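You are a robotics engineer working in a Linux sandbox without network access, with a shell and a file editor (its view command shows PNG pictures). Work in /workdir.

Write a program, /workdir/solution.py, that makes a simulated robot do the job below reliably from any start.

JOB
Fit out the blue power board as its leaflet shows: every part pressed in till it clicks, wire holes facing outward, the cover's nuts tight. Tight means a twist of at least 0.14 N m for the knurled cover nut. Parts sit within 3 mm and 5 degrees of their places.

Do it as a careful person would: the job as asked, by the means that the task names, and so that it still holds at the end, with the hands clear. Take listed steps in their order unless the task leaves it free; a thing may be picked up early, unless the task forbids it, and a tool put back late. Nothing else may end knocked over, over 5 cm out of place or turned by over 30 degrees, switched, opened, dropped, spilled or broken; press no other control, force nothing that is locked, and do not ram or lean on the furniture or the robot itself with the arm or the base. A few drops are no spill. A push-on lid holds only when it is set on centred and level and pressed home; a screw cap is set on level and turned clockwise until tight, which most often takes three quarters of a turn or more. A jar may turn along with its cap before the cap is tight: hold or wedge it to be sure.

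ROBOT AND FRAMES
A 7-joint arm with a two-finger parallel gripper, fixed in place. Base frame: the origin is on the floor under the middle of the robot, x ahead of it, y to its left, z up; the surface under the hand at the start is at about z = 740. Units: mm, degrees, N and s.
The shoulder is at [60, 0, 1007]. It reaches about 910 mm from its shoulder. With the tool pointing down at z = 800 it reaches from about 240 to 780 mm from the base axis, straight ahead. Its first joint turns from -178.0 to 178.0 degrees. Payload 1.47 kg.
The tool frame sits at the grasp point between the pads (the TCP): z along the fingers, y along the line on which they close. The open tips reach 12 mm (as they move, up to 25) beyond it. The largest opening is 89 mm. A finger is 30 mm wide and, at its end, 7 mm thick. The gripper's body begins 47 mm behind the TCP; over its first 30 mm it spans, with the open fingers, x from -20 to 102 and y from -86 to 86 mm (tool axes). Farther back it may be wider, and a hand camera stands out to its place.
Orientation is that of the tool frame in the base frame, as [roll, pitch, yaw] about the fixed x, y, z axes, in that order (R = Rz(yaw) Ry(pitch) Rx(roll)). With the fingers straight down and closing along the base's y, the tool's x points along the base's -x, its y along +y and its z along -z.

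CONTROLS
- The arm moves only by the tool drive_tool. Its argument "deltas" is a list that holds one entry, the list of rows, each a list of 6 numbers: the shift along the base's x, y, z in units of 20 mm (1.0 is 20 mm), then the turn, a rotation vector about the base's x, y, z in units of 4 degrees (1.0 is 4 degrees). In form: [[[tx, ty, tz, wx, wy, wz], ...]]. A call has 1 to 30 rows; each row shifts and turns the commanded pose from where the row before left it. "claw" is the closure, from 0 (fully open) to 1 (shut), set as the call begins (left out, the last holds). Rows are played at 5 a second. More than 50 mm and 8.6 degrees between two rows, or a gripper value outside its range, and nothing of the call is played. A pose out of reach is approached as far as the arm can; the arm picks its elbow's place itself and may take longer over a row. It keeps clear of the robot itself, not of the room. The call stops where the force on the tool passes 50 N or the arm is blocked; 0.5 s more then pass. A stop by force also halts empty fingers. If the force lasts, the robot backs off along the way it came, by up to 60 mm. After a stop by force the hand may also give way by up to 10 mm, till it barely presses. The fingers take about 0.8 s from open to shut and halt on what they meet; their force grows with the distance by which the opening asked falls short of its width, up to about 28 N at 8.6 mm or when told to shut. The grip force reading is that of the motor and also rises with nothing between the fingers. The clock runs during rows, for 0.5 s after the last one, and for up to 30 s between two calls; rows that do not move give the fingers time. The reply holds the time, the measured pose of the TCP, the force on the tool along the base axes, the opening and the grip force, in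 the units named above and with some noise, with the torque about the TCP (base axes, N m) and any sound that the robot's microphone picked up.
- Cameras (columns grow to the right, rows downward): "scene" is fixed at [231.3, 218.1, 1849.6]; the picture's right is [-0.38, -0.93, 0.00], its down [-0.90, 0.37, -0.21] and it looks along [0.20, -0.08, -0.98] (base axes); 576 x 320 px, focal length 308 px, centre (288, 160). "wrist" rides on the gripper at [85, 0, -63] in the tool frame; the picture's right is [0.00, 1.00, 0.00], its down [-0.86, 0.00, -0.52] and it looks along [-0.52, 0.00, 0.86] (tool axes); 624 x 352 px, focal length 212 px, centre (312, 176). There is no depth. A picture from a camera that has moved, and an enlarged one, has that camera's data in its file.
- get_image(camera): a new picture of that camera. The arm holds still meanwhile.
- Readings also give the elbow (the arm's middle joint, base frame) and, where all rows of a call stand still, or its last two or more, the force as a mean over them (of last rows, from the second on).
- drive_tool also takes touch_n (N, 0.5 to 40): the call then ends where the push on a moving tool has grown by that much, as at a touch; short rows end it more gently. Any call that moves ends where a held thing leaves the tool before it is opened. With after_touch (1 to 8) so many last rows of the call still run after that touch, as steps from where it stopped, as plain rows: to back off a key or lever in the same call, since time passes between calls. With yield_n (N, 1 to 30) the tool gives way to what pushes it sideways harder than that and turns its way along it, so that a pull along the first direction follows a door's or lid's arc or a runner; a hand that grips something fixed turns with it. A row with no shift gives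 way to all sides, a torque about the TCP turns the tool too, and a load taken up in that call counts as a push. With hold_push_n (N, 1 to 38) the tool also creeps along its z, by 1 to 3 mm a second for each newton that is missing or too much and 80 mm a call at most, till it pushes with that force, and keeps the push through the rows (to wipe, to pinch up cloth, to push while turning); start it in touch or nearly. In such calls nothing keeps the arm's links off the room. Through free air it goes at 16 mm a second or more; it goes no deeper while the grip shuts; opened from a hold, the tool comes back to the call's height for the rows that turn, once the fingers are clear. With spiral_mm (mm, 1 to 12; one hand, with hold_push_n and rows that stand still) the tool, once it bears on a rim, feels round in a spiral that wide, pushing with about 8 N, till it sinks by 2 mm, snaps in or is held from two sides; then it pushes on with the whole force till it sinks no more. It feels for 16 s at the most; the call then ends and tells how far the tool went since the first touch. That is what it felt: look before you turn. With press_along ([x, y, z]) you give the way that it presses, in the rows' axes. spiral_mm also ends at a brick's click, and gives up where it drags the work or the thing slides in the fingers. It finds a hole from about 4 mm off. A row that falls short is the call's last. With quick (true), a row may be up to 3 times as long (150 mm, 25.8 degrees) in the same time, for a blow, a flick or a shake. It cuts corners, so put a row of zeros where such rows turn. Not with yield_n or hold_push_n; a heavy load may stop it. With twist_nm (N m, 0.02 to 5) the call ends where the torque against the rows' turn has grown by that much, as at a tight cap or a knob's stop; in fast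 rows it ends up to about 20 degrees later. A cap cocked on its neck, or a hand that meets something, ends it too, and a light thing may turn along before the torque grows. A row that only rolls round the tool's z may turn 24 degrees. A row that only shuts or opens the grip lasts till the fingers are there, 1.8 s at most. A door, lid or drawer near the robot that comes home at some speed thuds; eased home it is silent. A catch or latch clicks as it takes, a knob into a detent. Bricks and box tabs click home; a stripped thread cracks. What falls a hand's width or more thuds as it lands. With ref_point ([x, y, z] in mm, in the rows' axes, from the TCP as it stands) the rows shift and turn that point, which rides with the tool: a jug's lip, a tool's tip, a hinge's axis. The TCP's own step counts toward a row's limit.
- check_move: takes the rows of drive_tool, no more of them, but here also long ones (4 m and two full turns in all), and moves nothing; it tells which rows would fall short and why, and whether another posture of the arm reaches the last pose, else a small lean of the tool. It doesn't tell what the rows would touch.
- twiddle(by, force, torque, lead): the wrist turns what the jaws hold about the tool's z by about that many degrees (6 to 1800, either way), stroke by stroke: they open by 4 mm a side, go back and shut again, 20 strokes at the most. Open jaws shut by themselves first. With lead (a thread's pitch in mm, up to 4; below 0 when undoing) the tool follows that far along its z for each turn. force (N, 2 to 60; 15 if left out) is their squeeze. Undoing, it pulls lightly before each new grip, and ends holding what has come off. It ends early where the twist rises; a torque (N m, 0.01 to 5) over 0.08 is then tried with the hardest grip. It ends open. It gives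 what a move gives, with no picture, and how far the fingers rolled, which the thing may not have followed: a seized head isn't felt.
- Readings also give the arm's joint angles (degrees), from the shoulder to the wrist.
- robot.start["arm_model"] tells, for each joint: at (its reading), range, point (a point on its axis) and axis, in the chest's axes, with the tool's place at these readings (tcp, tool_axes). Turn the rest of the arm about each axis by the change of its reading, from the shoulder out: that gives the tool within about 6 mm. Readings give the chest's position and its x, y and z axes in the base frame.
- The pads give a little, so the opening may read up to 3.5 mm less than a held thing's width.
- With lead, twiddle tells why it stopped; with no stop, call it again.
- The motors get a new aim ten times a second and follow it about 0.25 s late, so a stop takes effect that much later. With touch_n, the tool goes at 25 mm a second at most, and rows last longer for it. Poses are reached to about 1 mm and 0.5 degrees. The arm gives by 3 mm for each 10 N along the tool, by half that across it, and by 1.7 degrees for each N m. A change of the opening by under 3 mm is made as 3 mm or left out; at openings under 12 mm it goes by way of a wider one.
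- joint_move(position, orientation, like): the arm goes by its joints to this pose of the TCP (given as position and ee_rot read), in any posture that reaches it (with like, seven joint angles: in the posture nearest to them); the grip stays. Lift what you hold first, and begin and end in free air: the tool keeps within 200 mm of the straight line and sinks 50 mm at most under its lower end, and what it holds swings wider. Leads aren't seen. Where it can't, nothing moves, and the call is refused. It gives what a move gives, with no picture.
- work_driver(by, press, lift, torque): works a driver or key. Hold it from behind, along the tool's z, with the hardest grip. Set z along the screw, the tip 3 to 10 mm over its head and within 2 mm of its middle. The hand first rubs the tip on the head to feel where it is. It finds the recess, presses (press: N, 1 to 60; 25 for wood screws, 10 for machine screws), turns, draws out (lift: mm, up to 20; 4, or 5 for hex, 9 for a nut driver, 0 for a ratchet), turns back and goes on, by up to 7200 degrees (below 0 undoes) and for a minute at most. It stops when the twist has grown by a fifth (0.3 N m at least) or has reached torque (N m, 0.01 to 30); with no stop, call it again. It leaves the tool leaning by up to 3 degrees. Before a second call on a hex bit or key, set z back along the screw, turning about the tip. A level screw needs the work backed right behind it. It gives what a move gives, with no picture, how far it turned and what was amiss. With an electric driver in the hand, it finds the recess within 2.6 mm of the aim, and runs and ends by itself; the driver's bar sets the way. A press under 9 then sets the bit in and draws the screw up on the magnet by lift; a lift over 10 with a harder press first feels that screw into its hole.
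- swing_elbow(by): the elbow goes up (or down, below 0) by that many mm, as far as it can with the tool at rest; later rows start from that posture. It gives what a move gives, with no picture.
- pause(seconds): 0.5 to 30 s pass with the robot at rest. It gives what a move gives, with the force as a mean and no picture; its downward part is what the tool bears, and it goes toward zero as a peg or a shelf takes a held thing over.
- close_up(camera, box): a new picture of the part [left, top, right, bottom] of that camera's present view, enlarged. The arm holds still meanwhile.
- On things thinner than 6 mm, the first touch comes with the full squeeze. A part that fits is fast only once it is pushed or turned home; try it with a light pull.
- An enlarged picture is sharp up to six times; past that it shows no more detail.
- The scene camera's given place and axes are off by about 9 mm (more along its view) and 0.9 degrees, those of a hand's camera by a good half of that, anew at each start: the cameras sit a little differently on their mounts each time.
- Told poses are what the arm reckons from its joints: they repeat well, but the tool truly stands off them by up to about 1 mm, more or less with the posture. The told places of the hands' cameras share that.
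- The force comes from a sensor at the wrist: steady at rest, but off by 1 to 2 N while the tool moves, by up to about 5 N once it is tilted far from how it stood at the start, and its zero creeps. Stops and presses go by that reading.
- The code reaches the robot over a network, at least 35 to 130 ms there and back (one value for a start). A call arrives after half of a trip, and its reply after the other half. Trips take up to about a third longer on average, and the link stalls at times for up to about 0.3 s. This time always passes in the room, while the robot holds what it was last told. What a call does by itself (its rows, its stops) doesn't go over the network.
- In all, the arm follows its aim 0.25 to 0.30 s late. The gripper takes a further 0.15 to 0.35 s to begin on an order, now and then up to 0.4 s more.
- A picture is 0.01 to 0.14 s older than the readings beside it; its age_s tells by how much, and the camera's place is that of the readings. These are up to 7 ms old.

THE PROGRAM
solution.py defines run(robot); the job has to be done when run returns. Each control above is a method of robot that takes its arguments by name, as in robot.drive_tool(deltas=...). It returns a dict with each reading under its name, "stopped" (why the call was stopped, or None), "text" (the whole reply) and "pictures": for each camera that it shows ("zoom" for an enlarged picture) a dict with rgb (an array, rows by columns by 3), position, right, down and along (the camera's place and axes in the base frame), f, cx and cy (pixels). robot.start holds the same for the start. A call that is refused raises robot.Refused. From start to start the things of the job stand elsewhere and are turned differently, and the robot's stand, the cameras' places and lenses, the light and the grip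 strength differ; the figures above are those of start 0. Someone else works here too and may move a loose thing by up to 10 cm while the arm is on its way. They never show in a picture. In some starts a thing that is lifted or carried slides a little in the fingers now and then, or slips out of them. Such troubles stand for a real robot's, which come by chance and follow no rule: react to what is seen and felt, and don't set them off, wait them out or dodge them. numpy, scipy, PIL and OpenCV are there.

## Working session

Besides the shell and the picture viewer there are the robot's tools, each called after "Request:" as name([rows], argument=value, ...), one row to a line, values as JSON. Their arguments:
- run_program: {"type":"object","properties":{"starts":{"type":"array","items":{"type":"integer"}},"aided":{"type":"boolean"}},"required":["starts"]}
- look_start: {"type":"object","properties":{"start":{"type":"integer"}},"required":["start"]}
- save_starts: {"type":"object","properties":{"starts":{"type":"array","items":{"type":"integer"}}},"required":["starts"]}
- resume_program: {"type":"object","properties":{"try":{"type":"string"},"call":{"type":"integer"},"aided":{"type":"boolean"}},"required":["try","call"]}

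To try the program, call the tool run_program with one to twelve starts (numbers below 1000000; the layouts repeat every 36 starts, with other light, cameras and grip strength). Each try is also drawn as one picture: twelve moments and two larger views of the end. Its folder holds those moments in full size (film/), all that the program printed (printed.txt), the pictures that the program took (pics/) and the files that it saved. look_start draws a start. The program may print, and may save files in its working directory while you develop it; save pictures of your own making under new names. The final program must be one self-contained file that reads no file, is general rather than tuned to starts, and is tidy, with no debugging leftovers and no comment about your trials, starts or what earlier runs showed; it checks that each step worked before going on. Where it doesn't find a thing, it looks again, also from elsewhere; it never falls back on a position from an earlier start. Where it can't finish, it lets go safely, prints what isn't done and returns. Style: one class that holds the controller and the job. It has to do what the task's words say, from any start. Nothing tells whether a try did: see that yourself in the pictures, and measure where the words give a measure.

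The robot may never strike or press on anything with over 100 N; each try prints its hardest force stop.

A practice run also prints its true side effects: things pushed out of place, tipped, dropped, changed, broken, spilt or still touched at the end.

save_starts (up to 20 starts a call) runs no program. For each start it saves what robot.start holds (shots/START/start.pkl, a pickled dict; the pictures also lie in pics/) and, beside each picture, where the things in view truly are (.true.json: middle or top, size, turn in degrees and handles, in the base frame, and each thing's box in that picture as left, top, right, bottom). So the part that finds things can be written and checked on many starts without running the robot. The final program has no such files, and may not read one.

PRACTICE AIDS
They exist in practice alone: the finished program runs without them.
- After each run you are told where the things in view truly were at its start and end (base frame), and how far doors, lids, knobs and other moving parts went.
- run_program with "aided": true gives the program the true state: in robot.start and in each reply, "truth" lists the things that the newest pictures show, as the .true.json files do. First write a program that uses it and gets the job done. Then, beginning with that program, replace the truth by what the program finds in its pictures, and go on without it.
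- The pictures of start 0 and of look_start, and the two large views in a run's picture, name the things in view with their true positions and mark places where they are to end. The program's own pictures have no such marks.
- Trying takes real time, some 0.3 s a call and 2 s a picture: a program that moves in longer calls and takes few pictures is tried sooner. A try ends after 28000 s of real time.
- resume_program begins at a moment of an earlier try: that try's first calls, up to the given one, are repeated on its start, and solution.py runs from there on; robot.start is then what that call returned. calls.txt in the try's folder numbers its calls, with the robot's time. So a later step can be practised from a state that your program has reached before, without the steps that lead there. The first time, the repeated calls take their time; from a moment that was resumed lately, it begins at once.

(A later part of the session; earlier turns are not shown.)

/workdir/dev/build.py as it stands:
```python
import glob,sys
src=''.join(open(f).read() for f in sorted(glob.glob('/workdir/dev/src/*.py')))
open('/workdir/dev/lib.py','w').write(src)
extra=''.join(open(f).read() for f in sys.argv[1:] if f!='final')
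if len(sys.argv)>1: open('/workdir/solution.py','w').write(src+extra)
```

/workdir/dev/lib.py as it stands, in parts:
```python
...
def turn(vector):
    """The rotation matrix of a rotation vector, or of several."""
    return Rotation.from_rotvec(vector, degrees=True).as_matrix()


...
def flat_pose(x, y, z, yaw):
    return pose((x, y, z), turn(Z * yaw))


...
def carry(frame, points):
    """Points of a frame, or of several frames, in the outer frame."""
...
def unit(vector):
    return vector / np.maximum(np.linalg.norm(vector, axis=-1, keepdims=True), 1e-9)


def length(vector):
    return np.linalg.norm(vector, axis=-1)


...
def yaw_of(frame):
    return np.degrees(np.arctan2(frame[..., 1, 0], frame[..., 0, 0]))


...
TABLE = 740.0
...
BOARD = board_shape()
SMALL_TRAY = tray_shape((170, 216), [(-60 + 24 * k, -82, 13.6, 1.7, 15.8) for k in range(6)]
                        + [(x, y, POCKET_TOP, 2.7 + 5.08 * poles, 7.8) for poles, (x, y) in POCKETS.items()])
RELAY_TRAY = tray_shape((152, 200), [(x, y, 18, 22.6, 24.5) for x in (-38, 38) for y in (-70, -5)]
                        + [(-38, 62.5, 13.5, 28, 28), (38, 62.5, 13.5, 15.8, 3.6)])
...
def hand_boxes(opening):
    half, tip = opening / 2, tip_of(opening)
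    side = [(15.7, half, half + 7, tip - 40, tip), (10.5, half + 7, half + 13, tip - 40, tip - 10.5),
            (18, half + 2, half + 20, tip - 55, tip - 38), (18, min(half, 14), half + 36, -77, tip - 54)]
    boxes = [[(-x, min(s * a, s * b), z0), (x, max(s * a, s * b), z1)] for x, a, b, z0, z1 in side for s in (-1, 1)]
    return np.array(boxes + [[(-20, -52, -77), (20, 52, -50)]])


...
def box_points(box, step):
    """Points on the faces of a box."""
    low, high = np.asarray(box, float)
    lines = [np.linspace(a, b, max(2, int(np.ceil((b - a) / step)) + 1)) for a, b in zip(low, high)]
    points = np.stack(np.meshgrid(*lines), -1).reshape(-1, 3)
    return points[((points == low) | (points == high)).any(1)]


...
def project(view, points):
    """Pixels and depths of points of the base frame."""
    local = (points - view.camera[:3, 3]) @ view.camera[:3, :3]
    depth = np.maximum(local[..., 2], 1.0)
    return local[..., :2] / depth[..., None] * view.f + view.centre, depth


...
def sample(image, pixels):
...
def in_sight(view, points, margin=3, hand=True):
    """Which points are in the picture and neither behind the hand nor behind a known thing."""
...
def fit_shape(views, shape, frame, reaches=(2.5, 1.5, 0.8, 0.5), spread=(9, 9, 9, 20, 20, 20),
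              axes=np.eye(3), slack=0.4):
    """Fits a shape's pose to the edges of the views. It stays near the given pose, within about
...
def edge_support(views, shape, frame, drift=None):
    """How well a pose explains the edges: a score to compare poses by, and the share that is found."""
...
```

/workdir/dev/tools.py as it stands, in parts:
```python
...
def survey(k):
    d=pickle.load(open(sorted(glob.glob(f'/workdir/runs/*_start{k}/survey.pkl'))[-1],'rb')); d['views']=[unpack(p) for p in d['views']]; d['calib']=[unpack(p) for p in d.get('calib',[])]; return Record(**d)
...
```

View /workdir/pics/a.png

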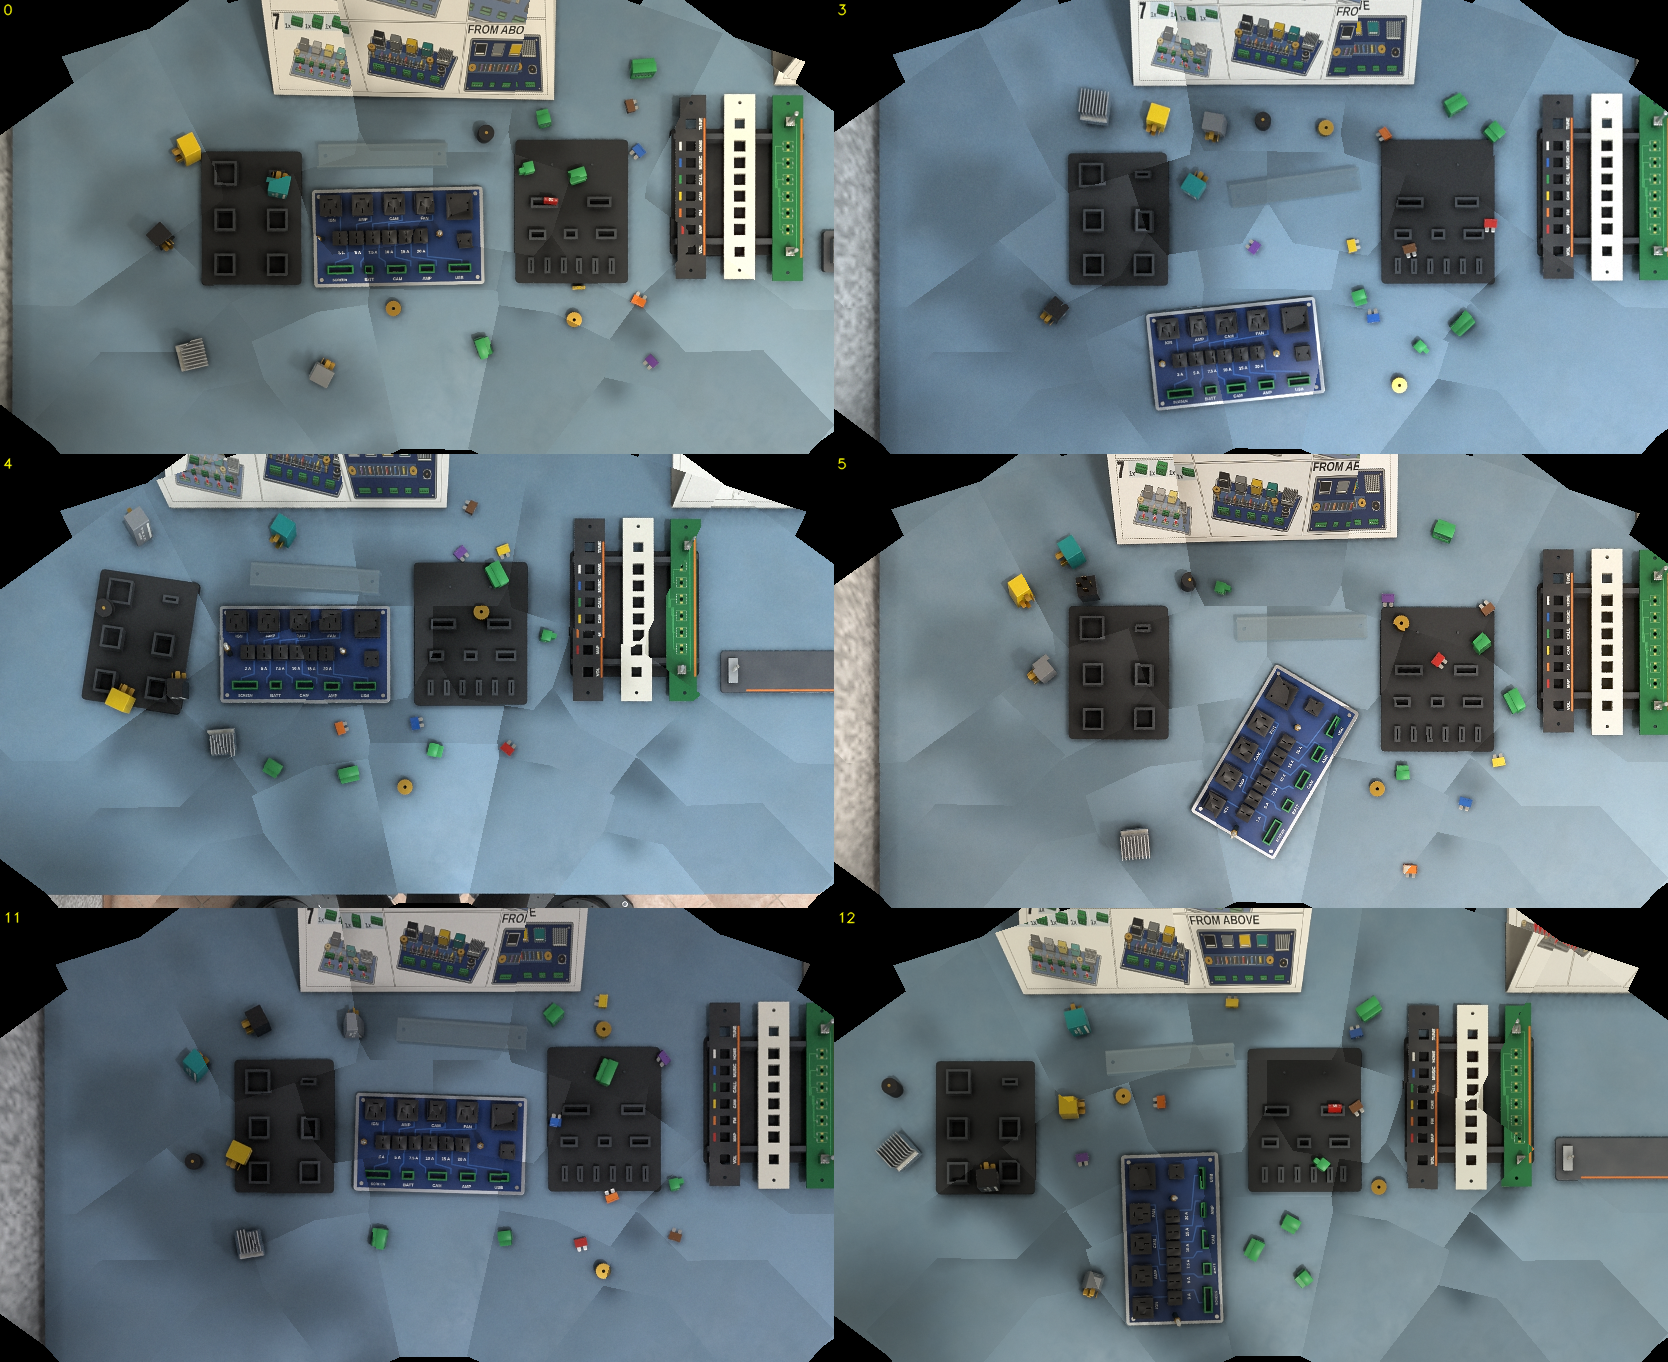

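View /workdir/pics/b.png

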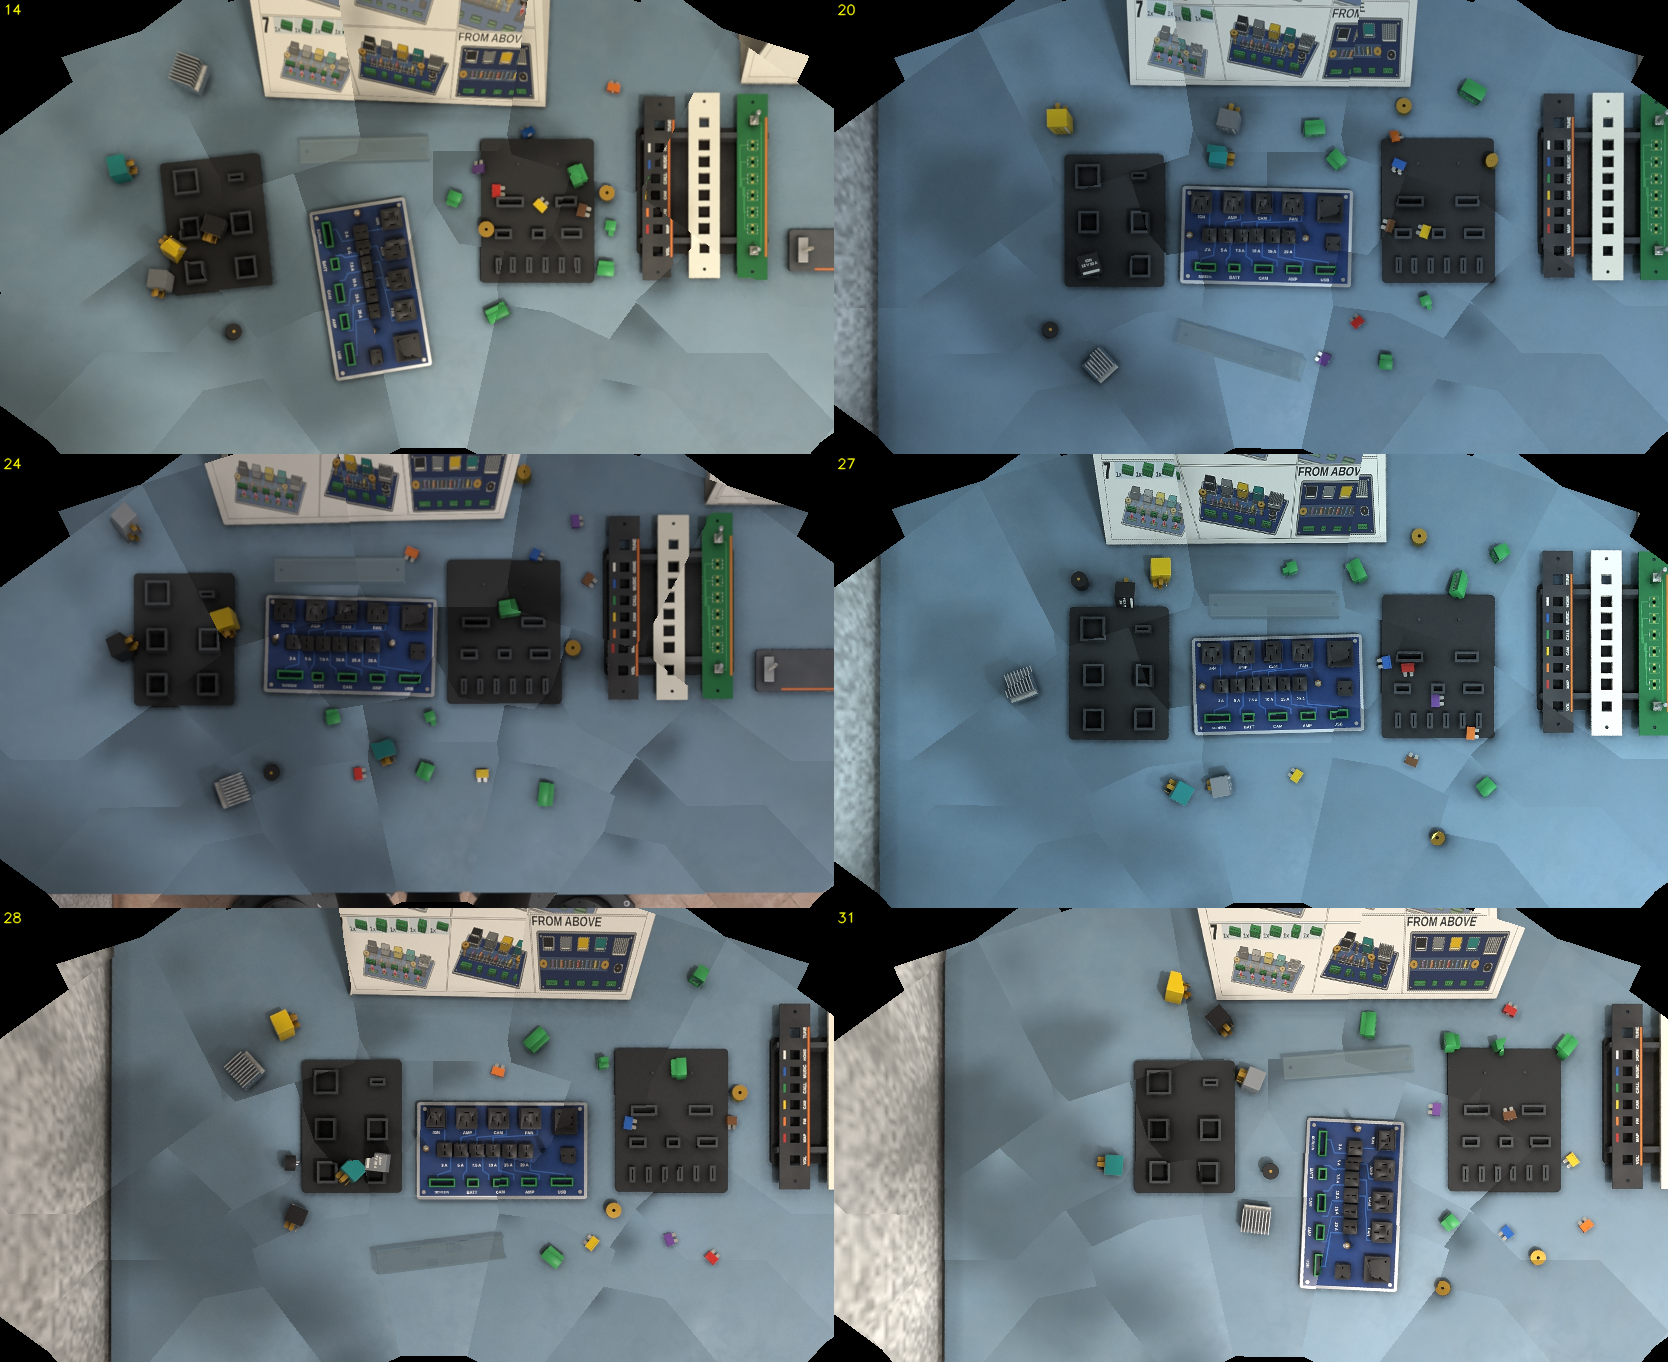

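```bash
cd /workdir && cat > dev/src/g_world.py <<'EOF'
# ---------------------------------------------------------------- colours

TABLE_TINT = np.array([0.82, 1.0, 1.11], np.float32)


def colour_cast(views):
    """The camera's colour cast, from the table, which fills most of these views."""
    smooth = np.vstack([view.soft[::4, ::4][length(view.dx[::4, ::4]) + length(view.dy[::4, ::4]) < 5 * view.grain]
                        for view in views])
    smooth = smooth[smooth[:, 1] > 60]
    tints = smooth / smooth[:, 1:2]
    tint = np.median(tints, 0)
    for reach in (0.12, 0.06, 0.03):
        tint = np.median(tints[length(tints - tint) < reach], 0)
    return (tint / TABLE_TINT).astype(np.float32)


def chroma_of(rgb):
    """Red and blue against green, whatever the brightness."""
    logs = np.log(rgb + 10)
    return logs[..., ::2] - logs[..., 1:2]


def add_colours(view, cast):
    """Gives a view its true colours, and marks where it shows the bare table."""
    view.colour = view.soft / cast
    view.chroma = chroma_of(view.colour)
    view.tinge = cv2.GaussianBlur(view.chroma - chroma_of(view.colour[..., 1:2] * TABLE_TINT), (0, 0), 1.0)
    like = length(view.tinge) < 0.085
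    view.light = float(np.median(view.colour[..., 1][like])) if like.mean() > 0.05 else 150.0
    view.bare = like & (view.colour[..., 1] > 0.3 * view.light)
    return view


# ---------------------------------------------------------------- the table seen from above

CORNER, EXTENT = np.array([100.0, -720.0]), np.array([900.0, 1500.0])


def table_grid(cell, z):
    x, y = np.meshgrid(*[a + np.arange(0, b, cell) for a, b in zip(CORNER, EXTENT)], indexing="ij")
    return np.stack([x, y, np.full(x.shape, z)], -1).astype(np.float32)


def open_mask(view):
    """Where the view isn't blocked by the hand."""
    mask = np.ones(view.rgb.shape[:2], np.uint8)
    for box in hand_boxes(round(view.opening, 1)):
        pixels, depth = project(view, carry(view.tool, box_points(box, 6)))
        if (depth > 15).any():
            hull = cv2.convexHull(np.clip(pixels[depth > 15], -3000, 3000).astype(np.int32))
            cv2.fillConvexPoly(mask, hull, 0)
    return cv2.erode(mask, np.ones((15, 15), np.uint8), borderValue=1) > 0


def mosaic(views, feature, cell, z):
    """The mean over the views of a feature's image on the level z, and how many views see each cell."""
    grid, total, count = table_grid(cell, z), 0, 0
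    for view in views:
        pixels, depth = project(view, grid)
        seen = (depth > 20) & ((pixels > 2) & (pixels < view.size - 3)).all(-1) & (sample(open_mask(view).astype(np.uint8), pixels) > 0)
        image = np.atleast_3d(feature(view).astype(np.float32))
        total = total + sample(image, pixels).reshape(grid.shape[:2] + (-1,)) * seen[..., None]
        count = count + seen
    return total / np.maximum(count, 1)[..., None], count


EOF
python3 dev/build.py; cat > dev/t.py <<'EOF'
from tools import *
I=[];J=[]
for k in [3,11,14,24,27,31]:
    d=survey(k); cast=colour_cast(d.views); [add_colours(v,cast) for v in d.views]; t=time.time()
    M,c=mosaic(d.views,lambda v:np.dstack([v.tinge,v.bare]),2,746); print(time.time()-t,cast)
    I.append(np.clip(np.dstack([128+M[...,0]*1200,128+0*M[...,0],128+M[...,1]*1200]),0,255).astype(np.uint8)[::-1,::-1]); J.append(np.dstack([M[...,2]*255]*2+[M[...,2]*200+(c==0)*80]).astype(np.uint8)[::-1,::-1])
grid([a for p in zip(I,J) for a in p],'/workdir/pics/a.png',4,.62)
EOF
cd dev && python3 t.py
```

```text
0.5822873115539551 [0.98 1.   1.03]
0.5132505893707275 [1.01 1.   1.04]
0.48532962799072266 [1.07 1.   0.92]
0.5030333995819092 [1.03 1.   1.01]
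0.5011453628540039 [0.9  1.   1.05]
0.5064733028411865 [1.05 1.   0.96]
```

View /workdir/pics/a.png

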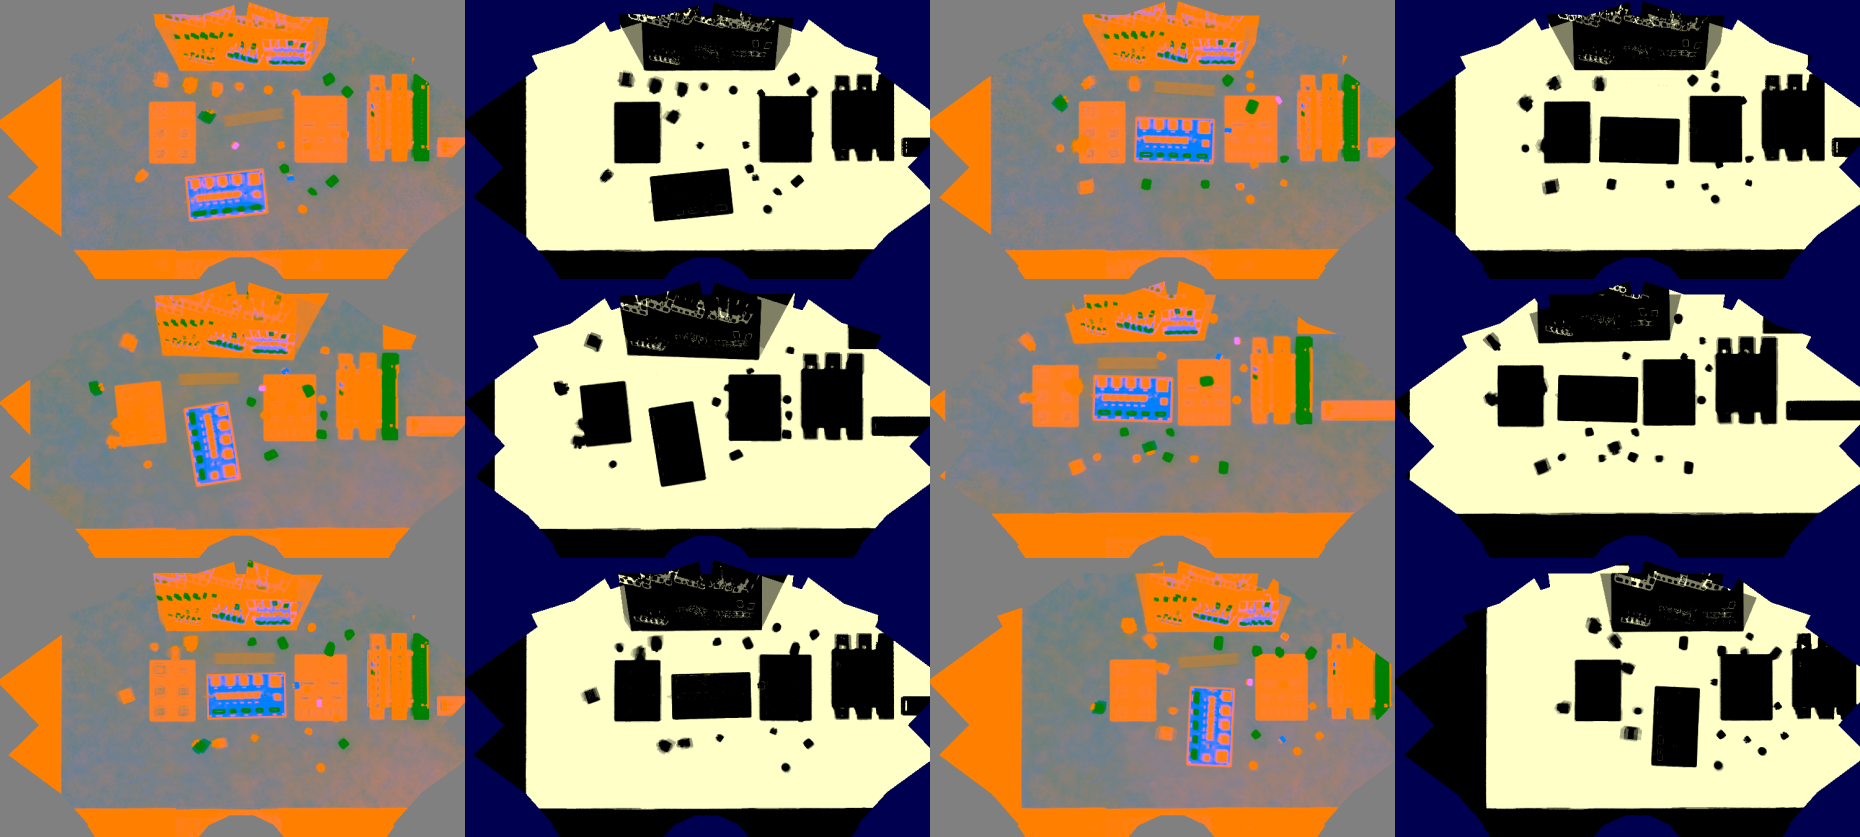

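```bash
cd /workdir && cat >> dev/src/g_world.py <<'EOF'
def rectangles(image, cell, size, count):
    """The best places for a rectangle that is higher in this map than what lies around it."""
    side = int(length(image.shape)) | 1
    best, found = np.full(image.shape, -9, np.float32), []
    yaws = np.zeros(image.shape)
    inner = np.round(np.array(size) / cell / 2).astype(int) * 2 - 1
    outer = inner + 2 * int(round(9 / cell)) + 2
    for yaw in range(0, 180, 2):
        spin = turn(Z * -yaw)[:2, :2]
        warp = np.c_[spin, side // 2 - spin @ image.shape / 2]
        turned = cv2.warpAffine(image.T, warp, (side, side), borderMode=cv2.BORDER_REPLICATE)
        sums = [cv2.boxFilter(turned, -1, (int(a), int(b)), normalize=False) for a, b in (inner, inner + 2, outer)]
        score = sums[0] / inner.prod() - (sums[2] - sums[1]) / (outer.prod() - (inner + 2).prod())
        score = cv2.warpAffine(score, warp, image.shape, flags=cv2.INTER_LINEAR | cv2.WARP_INVERSE_MAP).T
        yaws[score > best], best = yaw, np.maximum(best, score)
    for _ in range(count):
        i, j = np.unravel_index(np.argmax(best), best.shape)
        found.append((best[i, j], flat_pose(*(CORNER + np.array([i, j]) * cell), TABLE, yaws[i, j])))
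        best[max(0, i - int(50 / cell)):i + int(50 / cell), max(0, j - int(50 / cell)):j + int(50 / cell)] = -9
    return found


def views_of(views, point, count, margin=15):
    """Those views that show a point best: near, and from different sides."""
    showing = [view for view in views if in_sight(view, point[None], margin)[0]]
    showing.sort(key=lambda view: project(view, point)[1] / view.f * (2 - unit(view.camera[:3, 3] - point)[2]))
    return showing[:count]


FLAT = (9, 9, 1, 0.5, 0.5, 9)


def find_fixture(views, filled, cell, shape):
    """The pose of the board or of a tray, or None; filled is the map of what isn't bare table."""
    best, least = None, 0.3
    for _, guess in rectangles(filled, cell, shape.size, 4):
        near = views_of(views, guess[:3, 3], 3, -40)
        for yaw in (0, 180) * bool(near):
            frame, drift = fit_shape(near, shape, guess @ flat_pose(0, 0, 0, yaw), (5, 3, 2, 1.5, 1), FLAT)
            share = edge_support(near, shape, frame, drift)[1]
            print('   ',frame[:2,3],yaw_of(frame).round(),round(_,2),round(share,2)) if share>.2 else 0
            if share > least:
                best, least = frame, share
    return best


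def find_cover(views):
    """Where the table looks a little warmer, in the cover's size: the pose, and by how much."""
    def warmth(view):
        return np.dstack([(view.tinge[..., 0] - view.tinge[..., 1]) * view.bare, view.bare])

    maps, _ = mosaic(views, warmth, 3, TABLE + 9)
    clear = cv2.erode((maps[..., 1] > 0.9).astype(np.uint8), np.ones((3, 3), np.uint8))
    return rectangles((maps[..., 0] * clear).astype(np.float32), 3, (194, 36), 2)


EOF
python3 dev/build.py; cat > dev/t.py <<'EOF'
from tools import *
import collections
C=collections.defaultdict(list)
for k in [0,3,4,5,11,12,14,20,24,27,28,31]:
    d=survey(k); cast=colour_cast(d.views); [add_colours(v,cast) for v in d.views]; t=time.time()
    M,c=mosaic(d.views,lambda v:~v.bare,4,746)
    print(k,d.truth[0]['centre'],d.truth[0]['yaw'])
    if k in (4,14,24):
      for sh in(BOARD,SMALL_TRAY,RELAY_TRAY): f=find_fixture(d.views,M[...,0].astype(np.float32),4,sh); print('  ',f[:3,3],yaw_of(f).round(1))
    r=find_cover(d.views); print('   cover',[(round(float(s),3),f[:2,3].tolist(),round(yaw_of(f))) for s,f in r],d.truth[1]['centre'],d.truth[1]['yaw'],round(time.time()-t,1))
    for th in d.truth[2:]:
        p=np.array(th['centre'],float)
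        if 'buzzer' in th['name']: p[0]+=6
        for v in views_of(d.views,p,3):
            px=project(v,p)[0]; C[th['name'].replace('six ','').replace('two ','')].append(np.r_[sample(v.chroma,px[None])[0],np.log(sample(v.colour,px[None])[0].max()/v.light)])
for n,c in C.items(): c=np.array(c); print(f'{n:25}',len(c),np.median(c,0),np.percentile(c,10,0),np.percentile(c,90,0))
EOF
cd dev && python3 t.py
```

```text
0 [545.0, 53.0, 765.0] -89.0
   cover [(0.079, [667.0, 78.0], 90), (0.057, [667.0, 126.0], 90)] [665.0, 76.0, 747.0] -89.0 0.9
3 [371.0, 48.0, 765.0] -84.0
   cover [(0.066, [619.0, -39.0], 98), (0.047, [613.0, 9.0], 98)] [618.0, -42.0, 747.0] -82.0 0.8
4 [602.0, 193.0, 765.0] -90.0
    [599.76 193.14] 90.0 0.9 0.39
    [599.77 193.15] -90.0 0.9 0.74
   [599.77 193.15 738.61] -90.0
    [627.2  -55.53] 90.0 0.89 0.25
    [627.5  -55.64] -90.0 0.89 0.57
   [627.5  -55.64 738.4 ] -89.9
    [615.87 440.82] 82.0 0.93 0.33
    [617.05 440.52] -98.0 0.93 0.38
    [599.86 164.94] -0.0 0.78 0.23
    [599.68 164.8 ] 180.0 0.78 0.23
    [599.81 223.94] -0.0 0.78 0.2
    [599.46 223.94] 180.0 0.78 0.21
   [617.05 440.52 739.65] -98.5
   cover [(0.081, [715.0, 177.0], 86), (0.058, [718.0, 225.0], 86)] [714.0, 176.0, 747.0] -93.0 2.2
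5 [439.0, -11.0, 765.0] -30.0
   cover [(0.073, [640.0, -51.0], 90), (0.05, [640.0, -3.0], 90)] [639.0, -51.0, 747.0] 91.0 0.6
11 [546.0, -10.0, 765.0] -92.0
   cover [(0.081, [712.0, -42.0], 86), (0.059, [715.0, 6.0], 86)] [709.0, -44.0, 747.0] -94.0 0.6
12 [404.0, 143.0, 765.0] 2.0
   cover [(0.08, [676.0, 147.0], 94), (0.058, [670.0, 195.0], 94)] [674.0, 144.0, 747.0] -86.0 0.5
14 [466.0, 94.0, 765.0] -171.0
    [467.65  96.31] 8.0 0.9 0.22
    [466.92  96.04] -172.0 0.9 0.4
    [516.76 102.8 ] 9.0 0.58 0.32
    [515.87 102.7 ] -171.0 0.58 0.32
    [416.5   87.38] -172.0 0.58 0.2
   [466.92  96.04 739.99] -171.5
    [ 584.45 -156.15] 90.0 0.84 0.3
    [ 584.34 -156.2 ] -90.0 0.84 0.79
   [ 584.34 -156.2   738.84] -89.9
    [564.51 325.  ] 96.0 0.88 0.35
    [564.61 325.48] -84.0 0.88 0.61
    [495.85  99.97] 98.0 0.78 0.2
    [495.69 100.28] -82.0 0.78 0.23
    [435.64  87.3 ] 100.0 0.78 0.27
    [436.22  87.29] -80.0 0.78 0.23
   [564.61 325.48 739.02] -84.1
   cover [(0.077, [676.0, 105.0], 90), (0.055, [676.0, 153.0], 90)] [673.0, 102.0, 747.0] -88.0 1.8
20 [545.0, 1.0, 765.0] -92.0
   cover [(0.067, [373.0, 42.0], 74), (0.048, [388.0, 90.0], 74)] [373.0, 40.0, 747.0] 74.0 0.8
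24 [612.0, 123.0, 765.0] -92.0
    [612.59 124.74] 88.0 0.92 0.37
    [612.61 124.96] -92.0 0.92 0.68
   [612.61 124.96 739.68] -91.6
    [ 634.07 -105.55] 90.0 0.89 0.26
    [ 633.96 -104.99] -90.0 0.89 0.56
   [ 633.96 -104.99  738.84] -90.2
    [620.8  372.25] -92.0 0.88 0.3
    [611.92  96.62] 178.0 0.79 0.23
    [611.72  96.84] -2.0 0.79 0.27
    [612.08 156.33] 178.0 0.78 0.24
    [612.12 156.47] -2.0 0.78 0.23
   [620.8  372.25 739.66] -92.2
   cover [(0.081, [727.0, 141.0], 90), (0.058, [724.0, 189.0], 90)] [723.0, 138.0, 747.0] -90.0 2.2
27 [556.0, -16.0, 765.0] -89.0
   cover [(0.078, [673.0, -12.0], 90), (0.056, [673.0, 36.0], 90)] [673.0, -12.0, 747.0] -90.0 0.7
28 [537.0, -102.0, 765.0] -90.0
   cover [(0.052, [382.0, -9.0], 96), (0.038, [376.0, 39.0], 98)] [381.0, -10.0, 747.0] 97.0 0.6
31 [455.0, -127.0, 765.0] 177.0
   cover [(0.069, [667.0, -120.0], 94), (0.05, [664.0, -72.0], 94)] [665.0, -123.0, 747.0] -86.0 0.6
black relay               35 [ 0.01 -0.01 -1.12] [-0.01 -0.07 -1.44] [ 0.05  0.   -0.96]
grey relay                34 [-0.03  0.01 -0.05] [-0.04 -0.01 -0.2 ] [-0.02  0.02  0.18]
yellow relay              35 [ 0.16 -1.48  0.44] [ 0.15 -1.6   0.27] [ 0.17 -1.36  0.59]
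teal relay                30 [-0.97 -0.02 -0.05] [-1.06 -0.03 -0.26] [-0.89 -0.01  0.13]
purple blade fuse         34 [0.32 0.56 0.05] [ 0.29  0.53 -0.07] [0.37 0.63 0.15]
orange blade fuse         34 [ 0.57 -0.71  0.36] [ 0.46 -0.84  0.19] [ 0.6  -0.55  0.53]
brown blade fuse          33 [ 0.31 -0.31 -0.21] [ 0.28 -0.38 -0.4 ] [ 0.34 -0.26 -0.09]
red blade fuse            34 [ 1.09 -0.09  0.24] [ 0.97 -0.19 -0.06] [ 1.34 -0.07  0.4 ]
blue blade fuse           35 [-0.5   0.5   0.19] [-0.65  0.46  0.02] [-0.39  0.54  0.4 ]
yellow blade fuse         35 [ 0.15 -1.23  0.4 ] [ 0.04 -1.51  0.19] [ 0.17 -0.96  0.61]
finned converter module   31 [-0.04  0.01 -0.29] [-0.06 -0.01 -0.7 ] [-0.02  0.03  0.02]
round alarm buzzer        29 [ 0.02 -0.02 -1.02] [-0.01 -0.32 -1.17] [ 0.13  0.   -0.48]
pole terminal             68 [-0.79 -0.53  0.16] [-0.84 -0.56 -0.1 ] [-0.6  -0.42  0.26]
four pole terminal        3 [-0.79 -0.54  0.05] [-0.8  -0.55 -0.19] [-0.78 -0.53  0.15]
```

```bash
cd /workdir && for r in 004 005 006 007 008 009 010 011 012; do echo $r $(ls runs/$r*/ | grep -v '.pkl$' | tr '\n' ' ' | cut -c1-600) "| pics:" $(ls runs/$r*/pics 2>/dev/null | wc -l); done; sed -n 1,54p dev/fit_parts.py | cut -c1-220 | tail -32
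```

```text
004 board_wrist.png boarda_zoom.png boardb_zoom.png boardc_zoom.png calls.txt film film.png leaf0_wrist.png leaf0a_zoom.png leaf0b_zoom.png leaf1_wrist.png leaf1a_zoom.png leaf1b_zoom.png leaf2_wrist.png leaf2a_zoom.png leaf2b_zoom.png pics printed.txt solution.py | pics: 30
005 calls.txt film film.png fing0.5_zoom.png fing0.8_zoom.png fing0_zoom.png fing1.0_zoom.png fingz_zoom.png five0_zoom.png five1_zoom.png five2_zoom.png grey0_zoom.png grey1_zoom.png grey2_zoom.png leaf00_zoom.png leaf01_zoom.png leaf02_zoom.png leaf10_zoom.png leaf11_zoom.png leaf12_zoom.png leaf20_zoom.png leaf21_zoom.png leaf22_zoom.png mod0_zoom.png mod1_zoom.png mod2_zoom.png nut0_zoom.png nut1_zoom.png nut2_zoom.png orange0_zoom.png orange1_zoom.png orange2_zoom.png pics printed.txt purple0_zoom.png purple1_zoom.png purple2_zoom.png solution.py | pics: 68
006 buz0_zoom.png buz1_zoom.png buzsock0_zoom.png buzsock1_zoom.png buzsock2_zoom.png cal0_zoom.png cal1_zoom.png cal2_zoom.png cal3_zoom.png cal4_zoom.png cal5_zoom.png cal6_zoom.png cal7_zoom.png calls.txt cov0_zoom.png cov1_zoom.png covend0_zoom.png covend1_zoom.png film film.png fnest0_zoom.png fnest1_zoom.png fnest2_zoom.png fnest3_zoom.png four0_zoom.png four1_zoom.png four2_zoom.png four3_zoom.png fusesock0_zoom.png fusesock1_zoom.png fusesock2_zoom.png head0_zoom.png head1_zoom.png head2_zoom.png modlow0_zoom.png modlow1_zoom.png modlow2_zoom.png modsock0_zoom.png modsock1_zoom.png modsock | pics: 118
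007 calls.txt film film.png pics printed.txt solution.py x01_fing.png x02_fing.png x03_fing.png x04_board.png x05_find.png x06_find.png x07_find.png x08_find.png | pics: 40
008 calls.txt film film.png pics printed.txt solution.py x01_fing.png x02_fing.png x03_fing.png x04_board.png x05_find.png x06_hand.png x07_hover.png x08_seated.png x09_find.png x10_hand.png x11_hover.png x12_seated.png | pics: 58
009 calls.txt film film.png pics printed.txt solution.py x01_fing.png x02_fing.png x03_fing.png x04_board.png x05_find.png x06_hand.png x07_hover.png x08_seated.png x09_find.png x10_hand.png x11_hover.png x12_seated.png | pics: 40
010 calls.txt film film.png pics printed.txt solution.py x01_fing.png x02_fing.png x03_fing.png x04_board.png x05_find.png x06_hand.png x07_hover.png x08_seated.png x09_find.png x10_hand.png x11_hover.png x12_seated.png x13_find.png x14_hand.png x15_hand.png x16_find.png | pics: 56
011 calls.txt film film.png pics printed.txt solution.py x01_fing.png x02_fing.png x03_fing.png x04_board.png x05_find.png x06_hand.png | pics: 24
012 calls.txt film film.png pics printed.txt solution.py x01_fing.png x02_fing.png x03_fing.png x04_board.png x05_find.png x06_hand.png x07_hand.png x08_find.png x09_hand.png x10_hover.png x11_seated.png x12_find.png x13_find.png x14_hand.png x15_hand.png x16_find.png x17_hand.png x18_hover.png x19_seated.png x20_find.png x21_find.png x22_hand.png x23_hand.png x24_find.png x25_hand.png x26_hover.png x27_seated.png x28_cover.png x29_cover.png x30_cover.png x31_coverhand.png x32_coverhover.png x33_coverhole.png x34_coverhole.png x35_coveron.png x36_find.png x37_hand.png x38_nuthover.png x39_nuton.pn | pics: 134
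    p=Record(**P); return fin([cylinder_edges(0,0,0,p.h,p.r,2,fillet=p.f),circle(0,0,p.h,p.hr,1.5)]+[cylinder_edges(s*6,0,-6,0,.9,1.5) for s in(-1,1)],disc_blocks(0,0,0,p.h,p.r)+[block(0,0,-6,0,1,1)],block(0,0,0,p.h,16,1
def mod(P):
    p=Record(**P); b=block(0,0,0,p.h,p.w,p.w); F=[block((i-4)*p.fp,p.fy,p.h,p.H,p.ft,p.fl) for i in range(9)]
    pins=[(-p.a,p.b),(p.c,p.d),(p.e,p.g),(-p.i,-p.j)]
    return fin([box_edges(*b,2.5,fillet=p.f)]+[box_edges(*f,3,floor=False) for f in F]+[cylinder_edges(x,y,-p.pl,0,p.pr,1.5) for x,y in pins],[b]+F+[block(0,0,-6,-5.9,24,24)],b)
UPS=[X,-X,Y,-Y,Z,-Z]
def init(views,shape,c,ups=UPS):
    c=np.array(c,float); R=rest_rotations(ups,8); pl=grid_places(c,3,[c[2]]); pat=[]
    for v in views:
        maps,cut,mid,zoom,half=edge_maps(v,c,45,.75); pat.append((v,np.array(maps+[0*maps[0]]).ravel(),mid,zoom,half))
    t=time.time(); tot,low=coarse_poses(pat,shape,R,pl,0); out=[]
    for s,f in best_poses(tot,shape,R,pl,12):
        f,dr=fit_shape(views,shape,f); out.append((edge_support(views,shape,f,dr),f))
    out.sort(key=lambda a:-a[0][0]); print(np.round([o[0] for o in out[:4]],2).tolist(),round(time.time()-t,2),carry(out[0][1],shape.middle)); return out[0][1]
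a='runs/005_start0/'; b='runs/006_start0/'
def VV(d,n,k): return [load(f'{d}{n}{i}_zoom.pkl',mount) for i in range(k)]
ims=[]
def go(builder,P,items,free=None,show=2):
    G=[]
    for views,c,arg,ups in items:
        G.append(dict(views=views,frame=init(views,builder(P,*arg),c,ups),arg=arg))
    fitdims(G,builder,P,free or list(P),reaches=(1.5,1.2,1,1,.7,.7,.5,.5,.4,.4))
    for g in G:
        print('   ',g['frame'][:3,3],g['frame'][2,:3])
        for i in range(show): ims.append(draw(g['views'][-1-i],builder(P,*g['arg']),shifted(g['frame'],g['drift'][-1-i]))[::-1,::-1][:,110:-110])
go(fuse,dict(h1=10.3,h=12.3,t=3.8,w=18.4,rt=5,rw=19,o=4.6,bw=5.2,bl=6.5,tw=3,tl=1.8),[(VV(a,'orange',3),(452,-309,742),(),UPS),(VV(a,'purple',3),(356,-325,742),(),UPS)],show=1)
go(relay,dict(h=25,w=28,f=1,sy=-10,sw=22,sd=3,bw=6.3,bl=11,tw=4,tl=2,o=8.4,ob=8,of=8.4),[(VV(a,'grey',3),(345,166,754),(),UPS)])
go(term,dict(l0=4,pp=5,h=14,d=15,o=2,pl=8,c=1.5,c2=1,dl=2,pd=7,f=.7),[(VV(b,'four',4),(633,-215,753),(4,),UPS),(VV(b,'two',4),(645,-138,753),(2,),UPS)])
go(nut,dict(h=12,r=11.5,hr=2.5),[(VV(a,'nut',3),(438,59,746),(),[Z])],show=1)
go(buz,dict(h=15,r=12,f=1,hr=2),[(VV(b,'buz',2),(697,-76,751),(),[Z])],show=1)
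go(mod,dict(h=10,w=40,f=1,fp=4.6,fy=3,H=22,ft=1.3,fl=33,a=12,b=12,c=12,d=5,e=12,g=-5,i=12,j=12,pl=6,pr=.9),[(VV(a,'mod',3)+VV(b,'modlow',2),(367,362,754),(),[Z])])
grid(ims,'pics/a.png',4)
```

```bash
cd /workdir && ls runs/006*/ | grep png | sed 's/_zoom.png//' | tr '\n' ' ' | cut -c400-; cat > dev/t.py <<'EOF'
from tools import *
R='/workdir/runs/'
fs=[R+f'006_start0/{n}_zoom.png' for n in('four0','four1','four2','four3','two1','two2','buz0','buz1','modlow0','buzsock1')]+[R+f'005_start0/{n}_zoom.png' for n in('grey0','grey2','mod1','nut1','leaf12','leaf21')]+[R+'012_start36/x16_find.png',R+'012_start36/x08_find.png']
grid([cv2.imread(f)[::-1,::-1,::-1][:,112:-112] for f in fs[:14]+fs[16:]],'/workdir/pics/a.png',4,labels=[f.split('/')[-1] for f in fs[:14]+fs[16:]])
EOF
cd dev; python3 t.py
```

```text
(no output)
```

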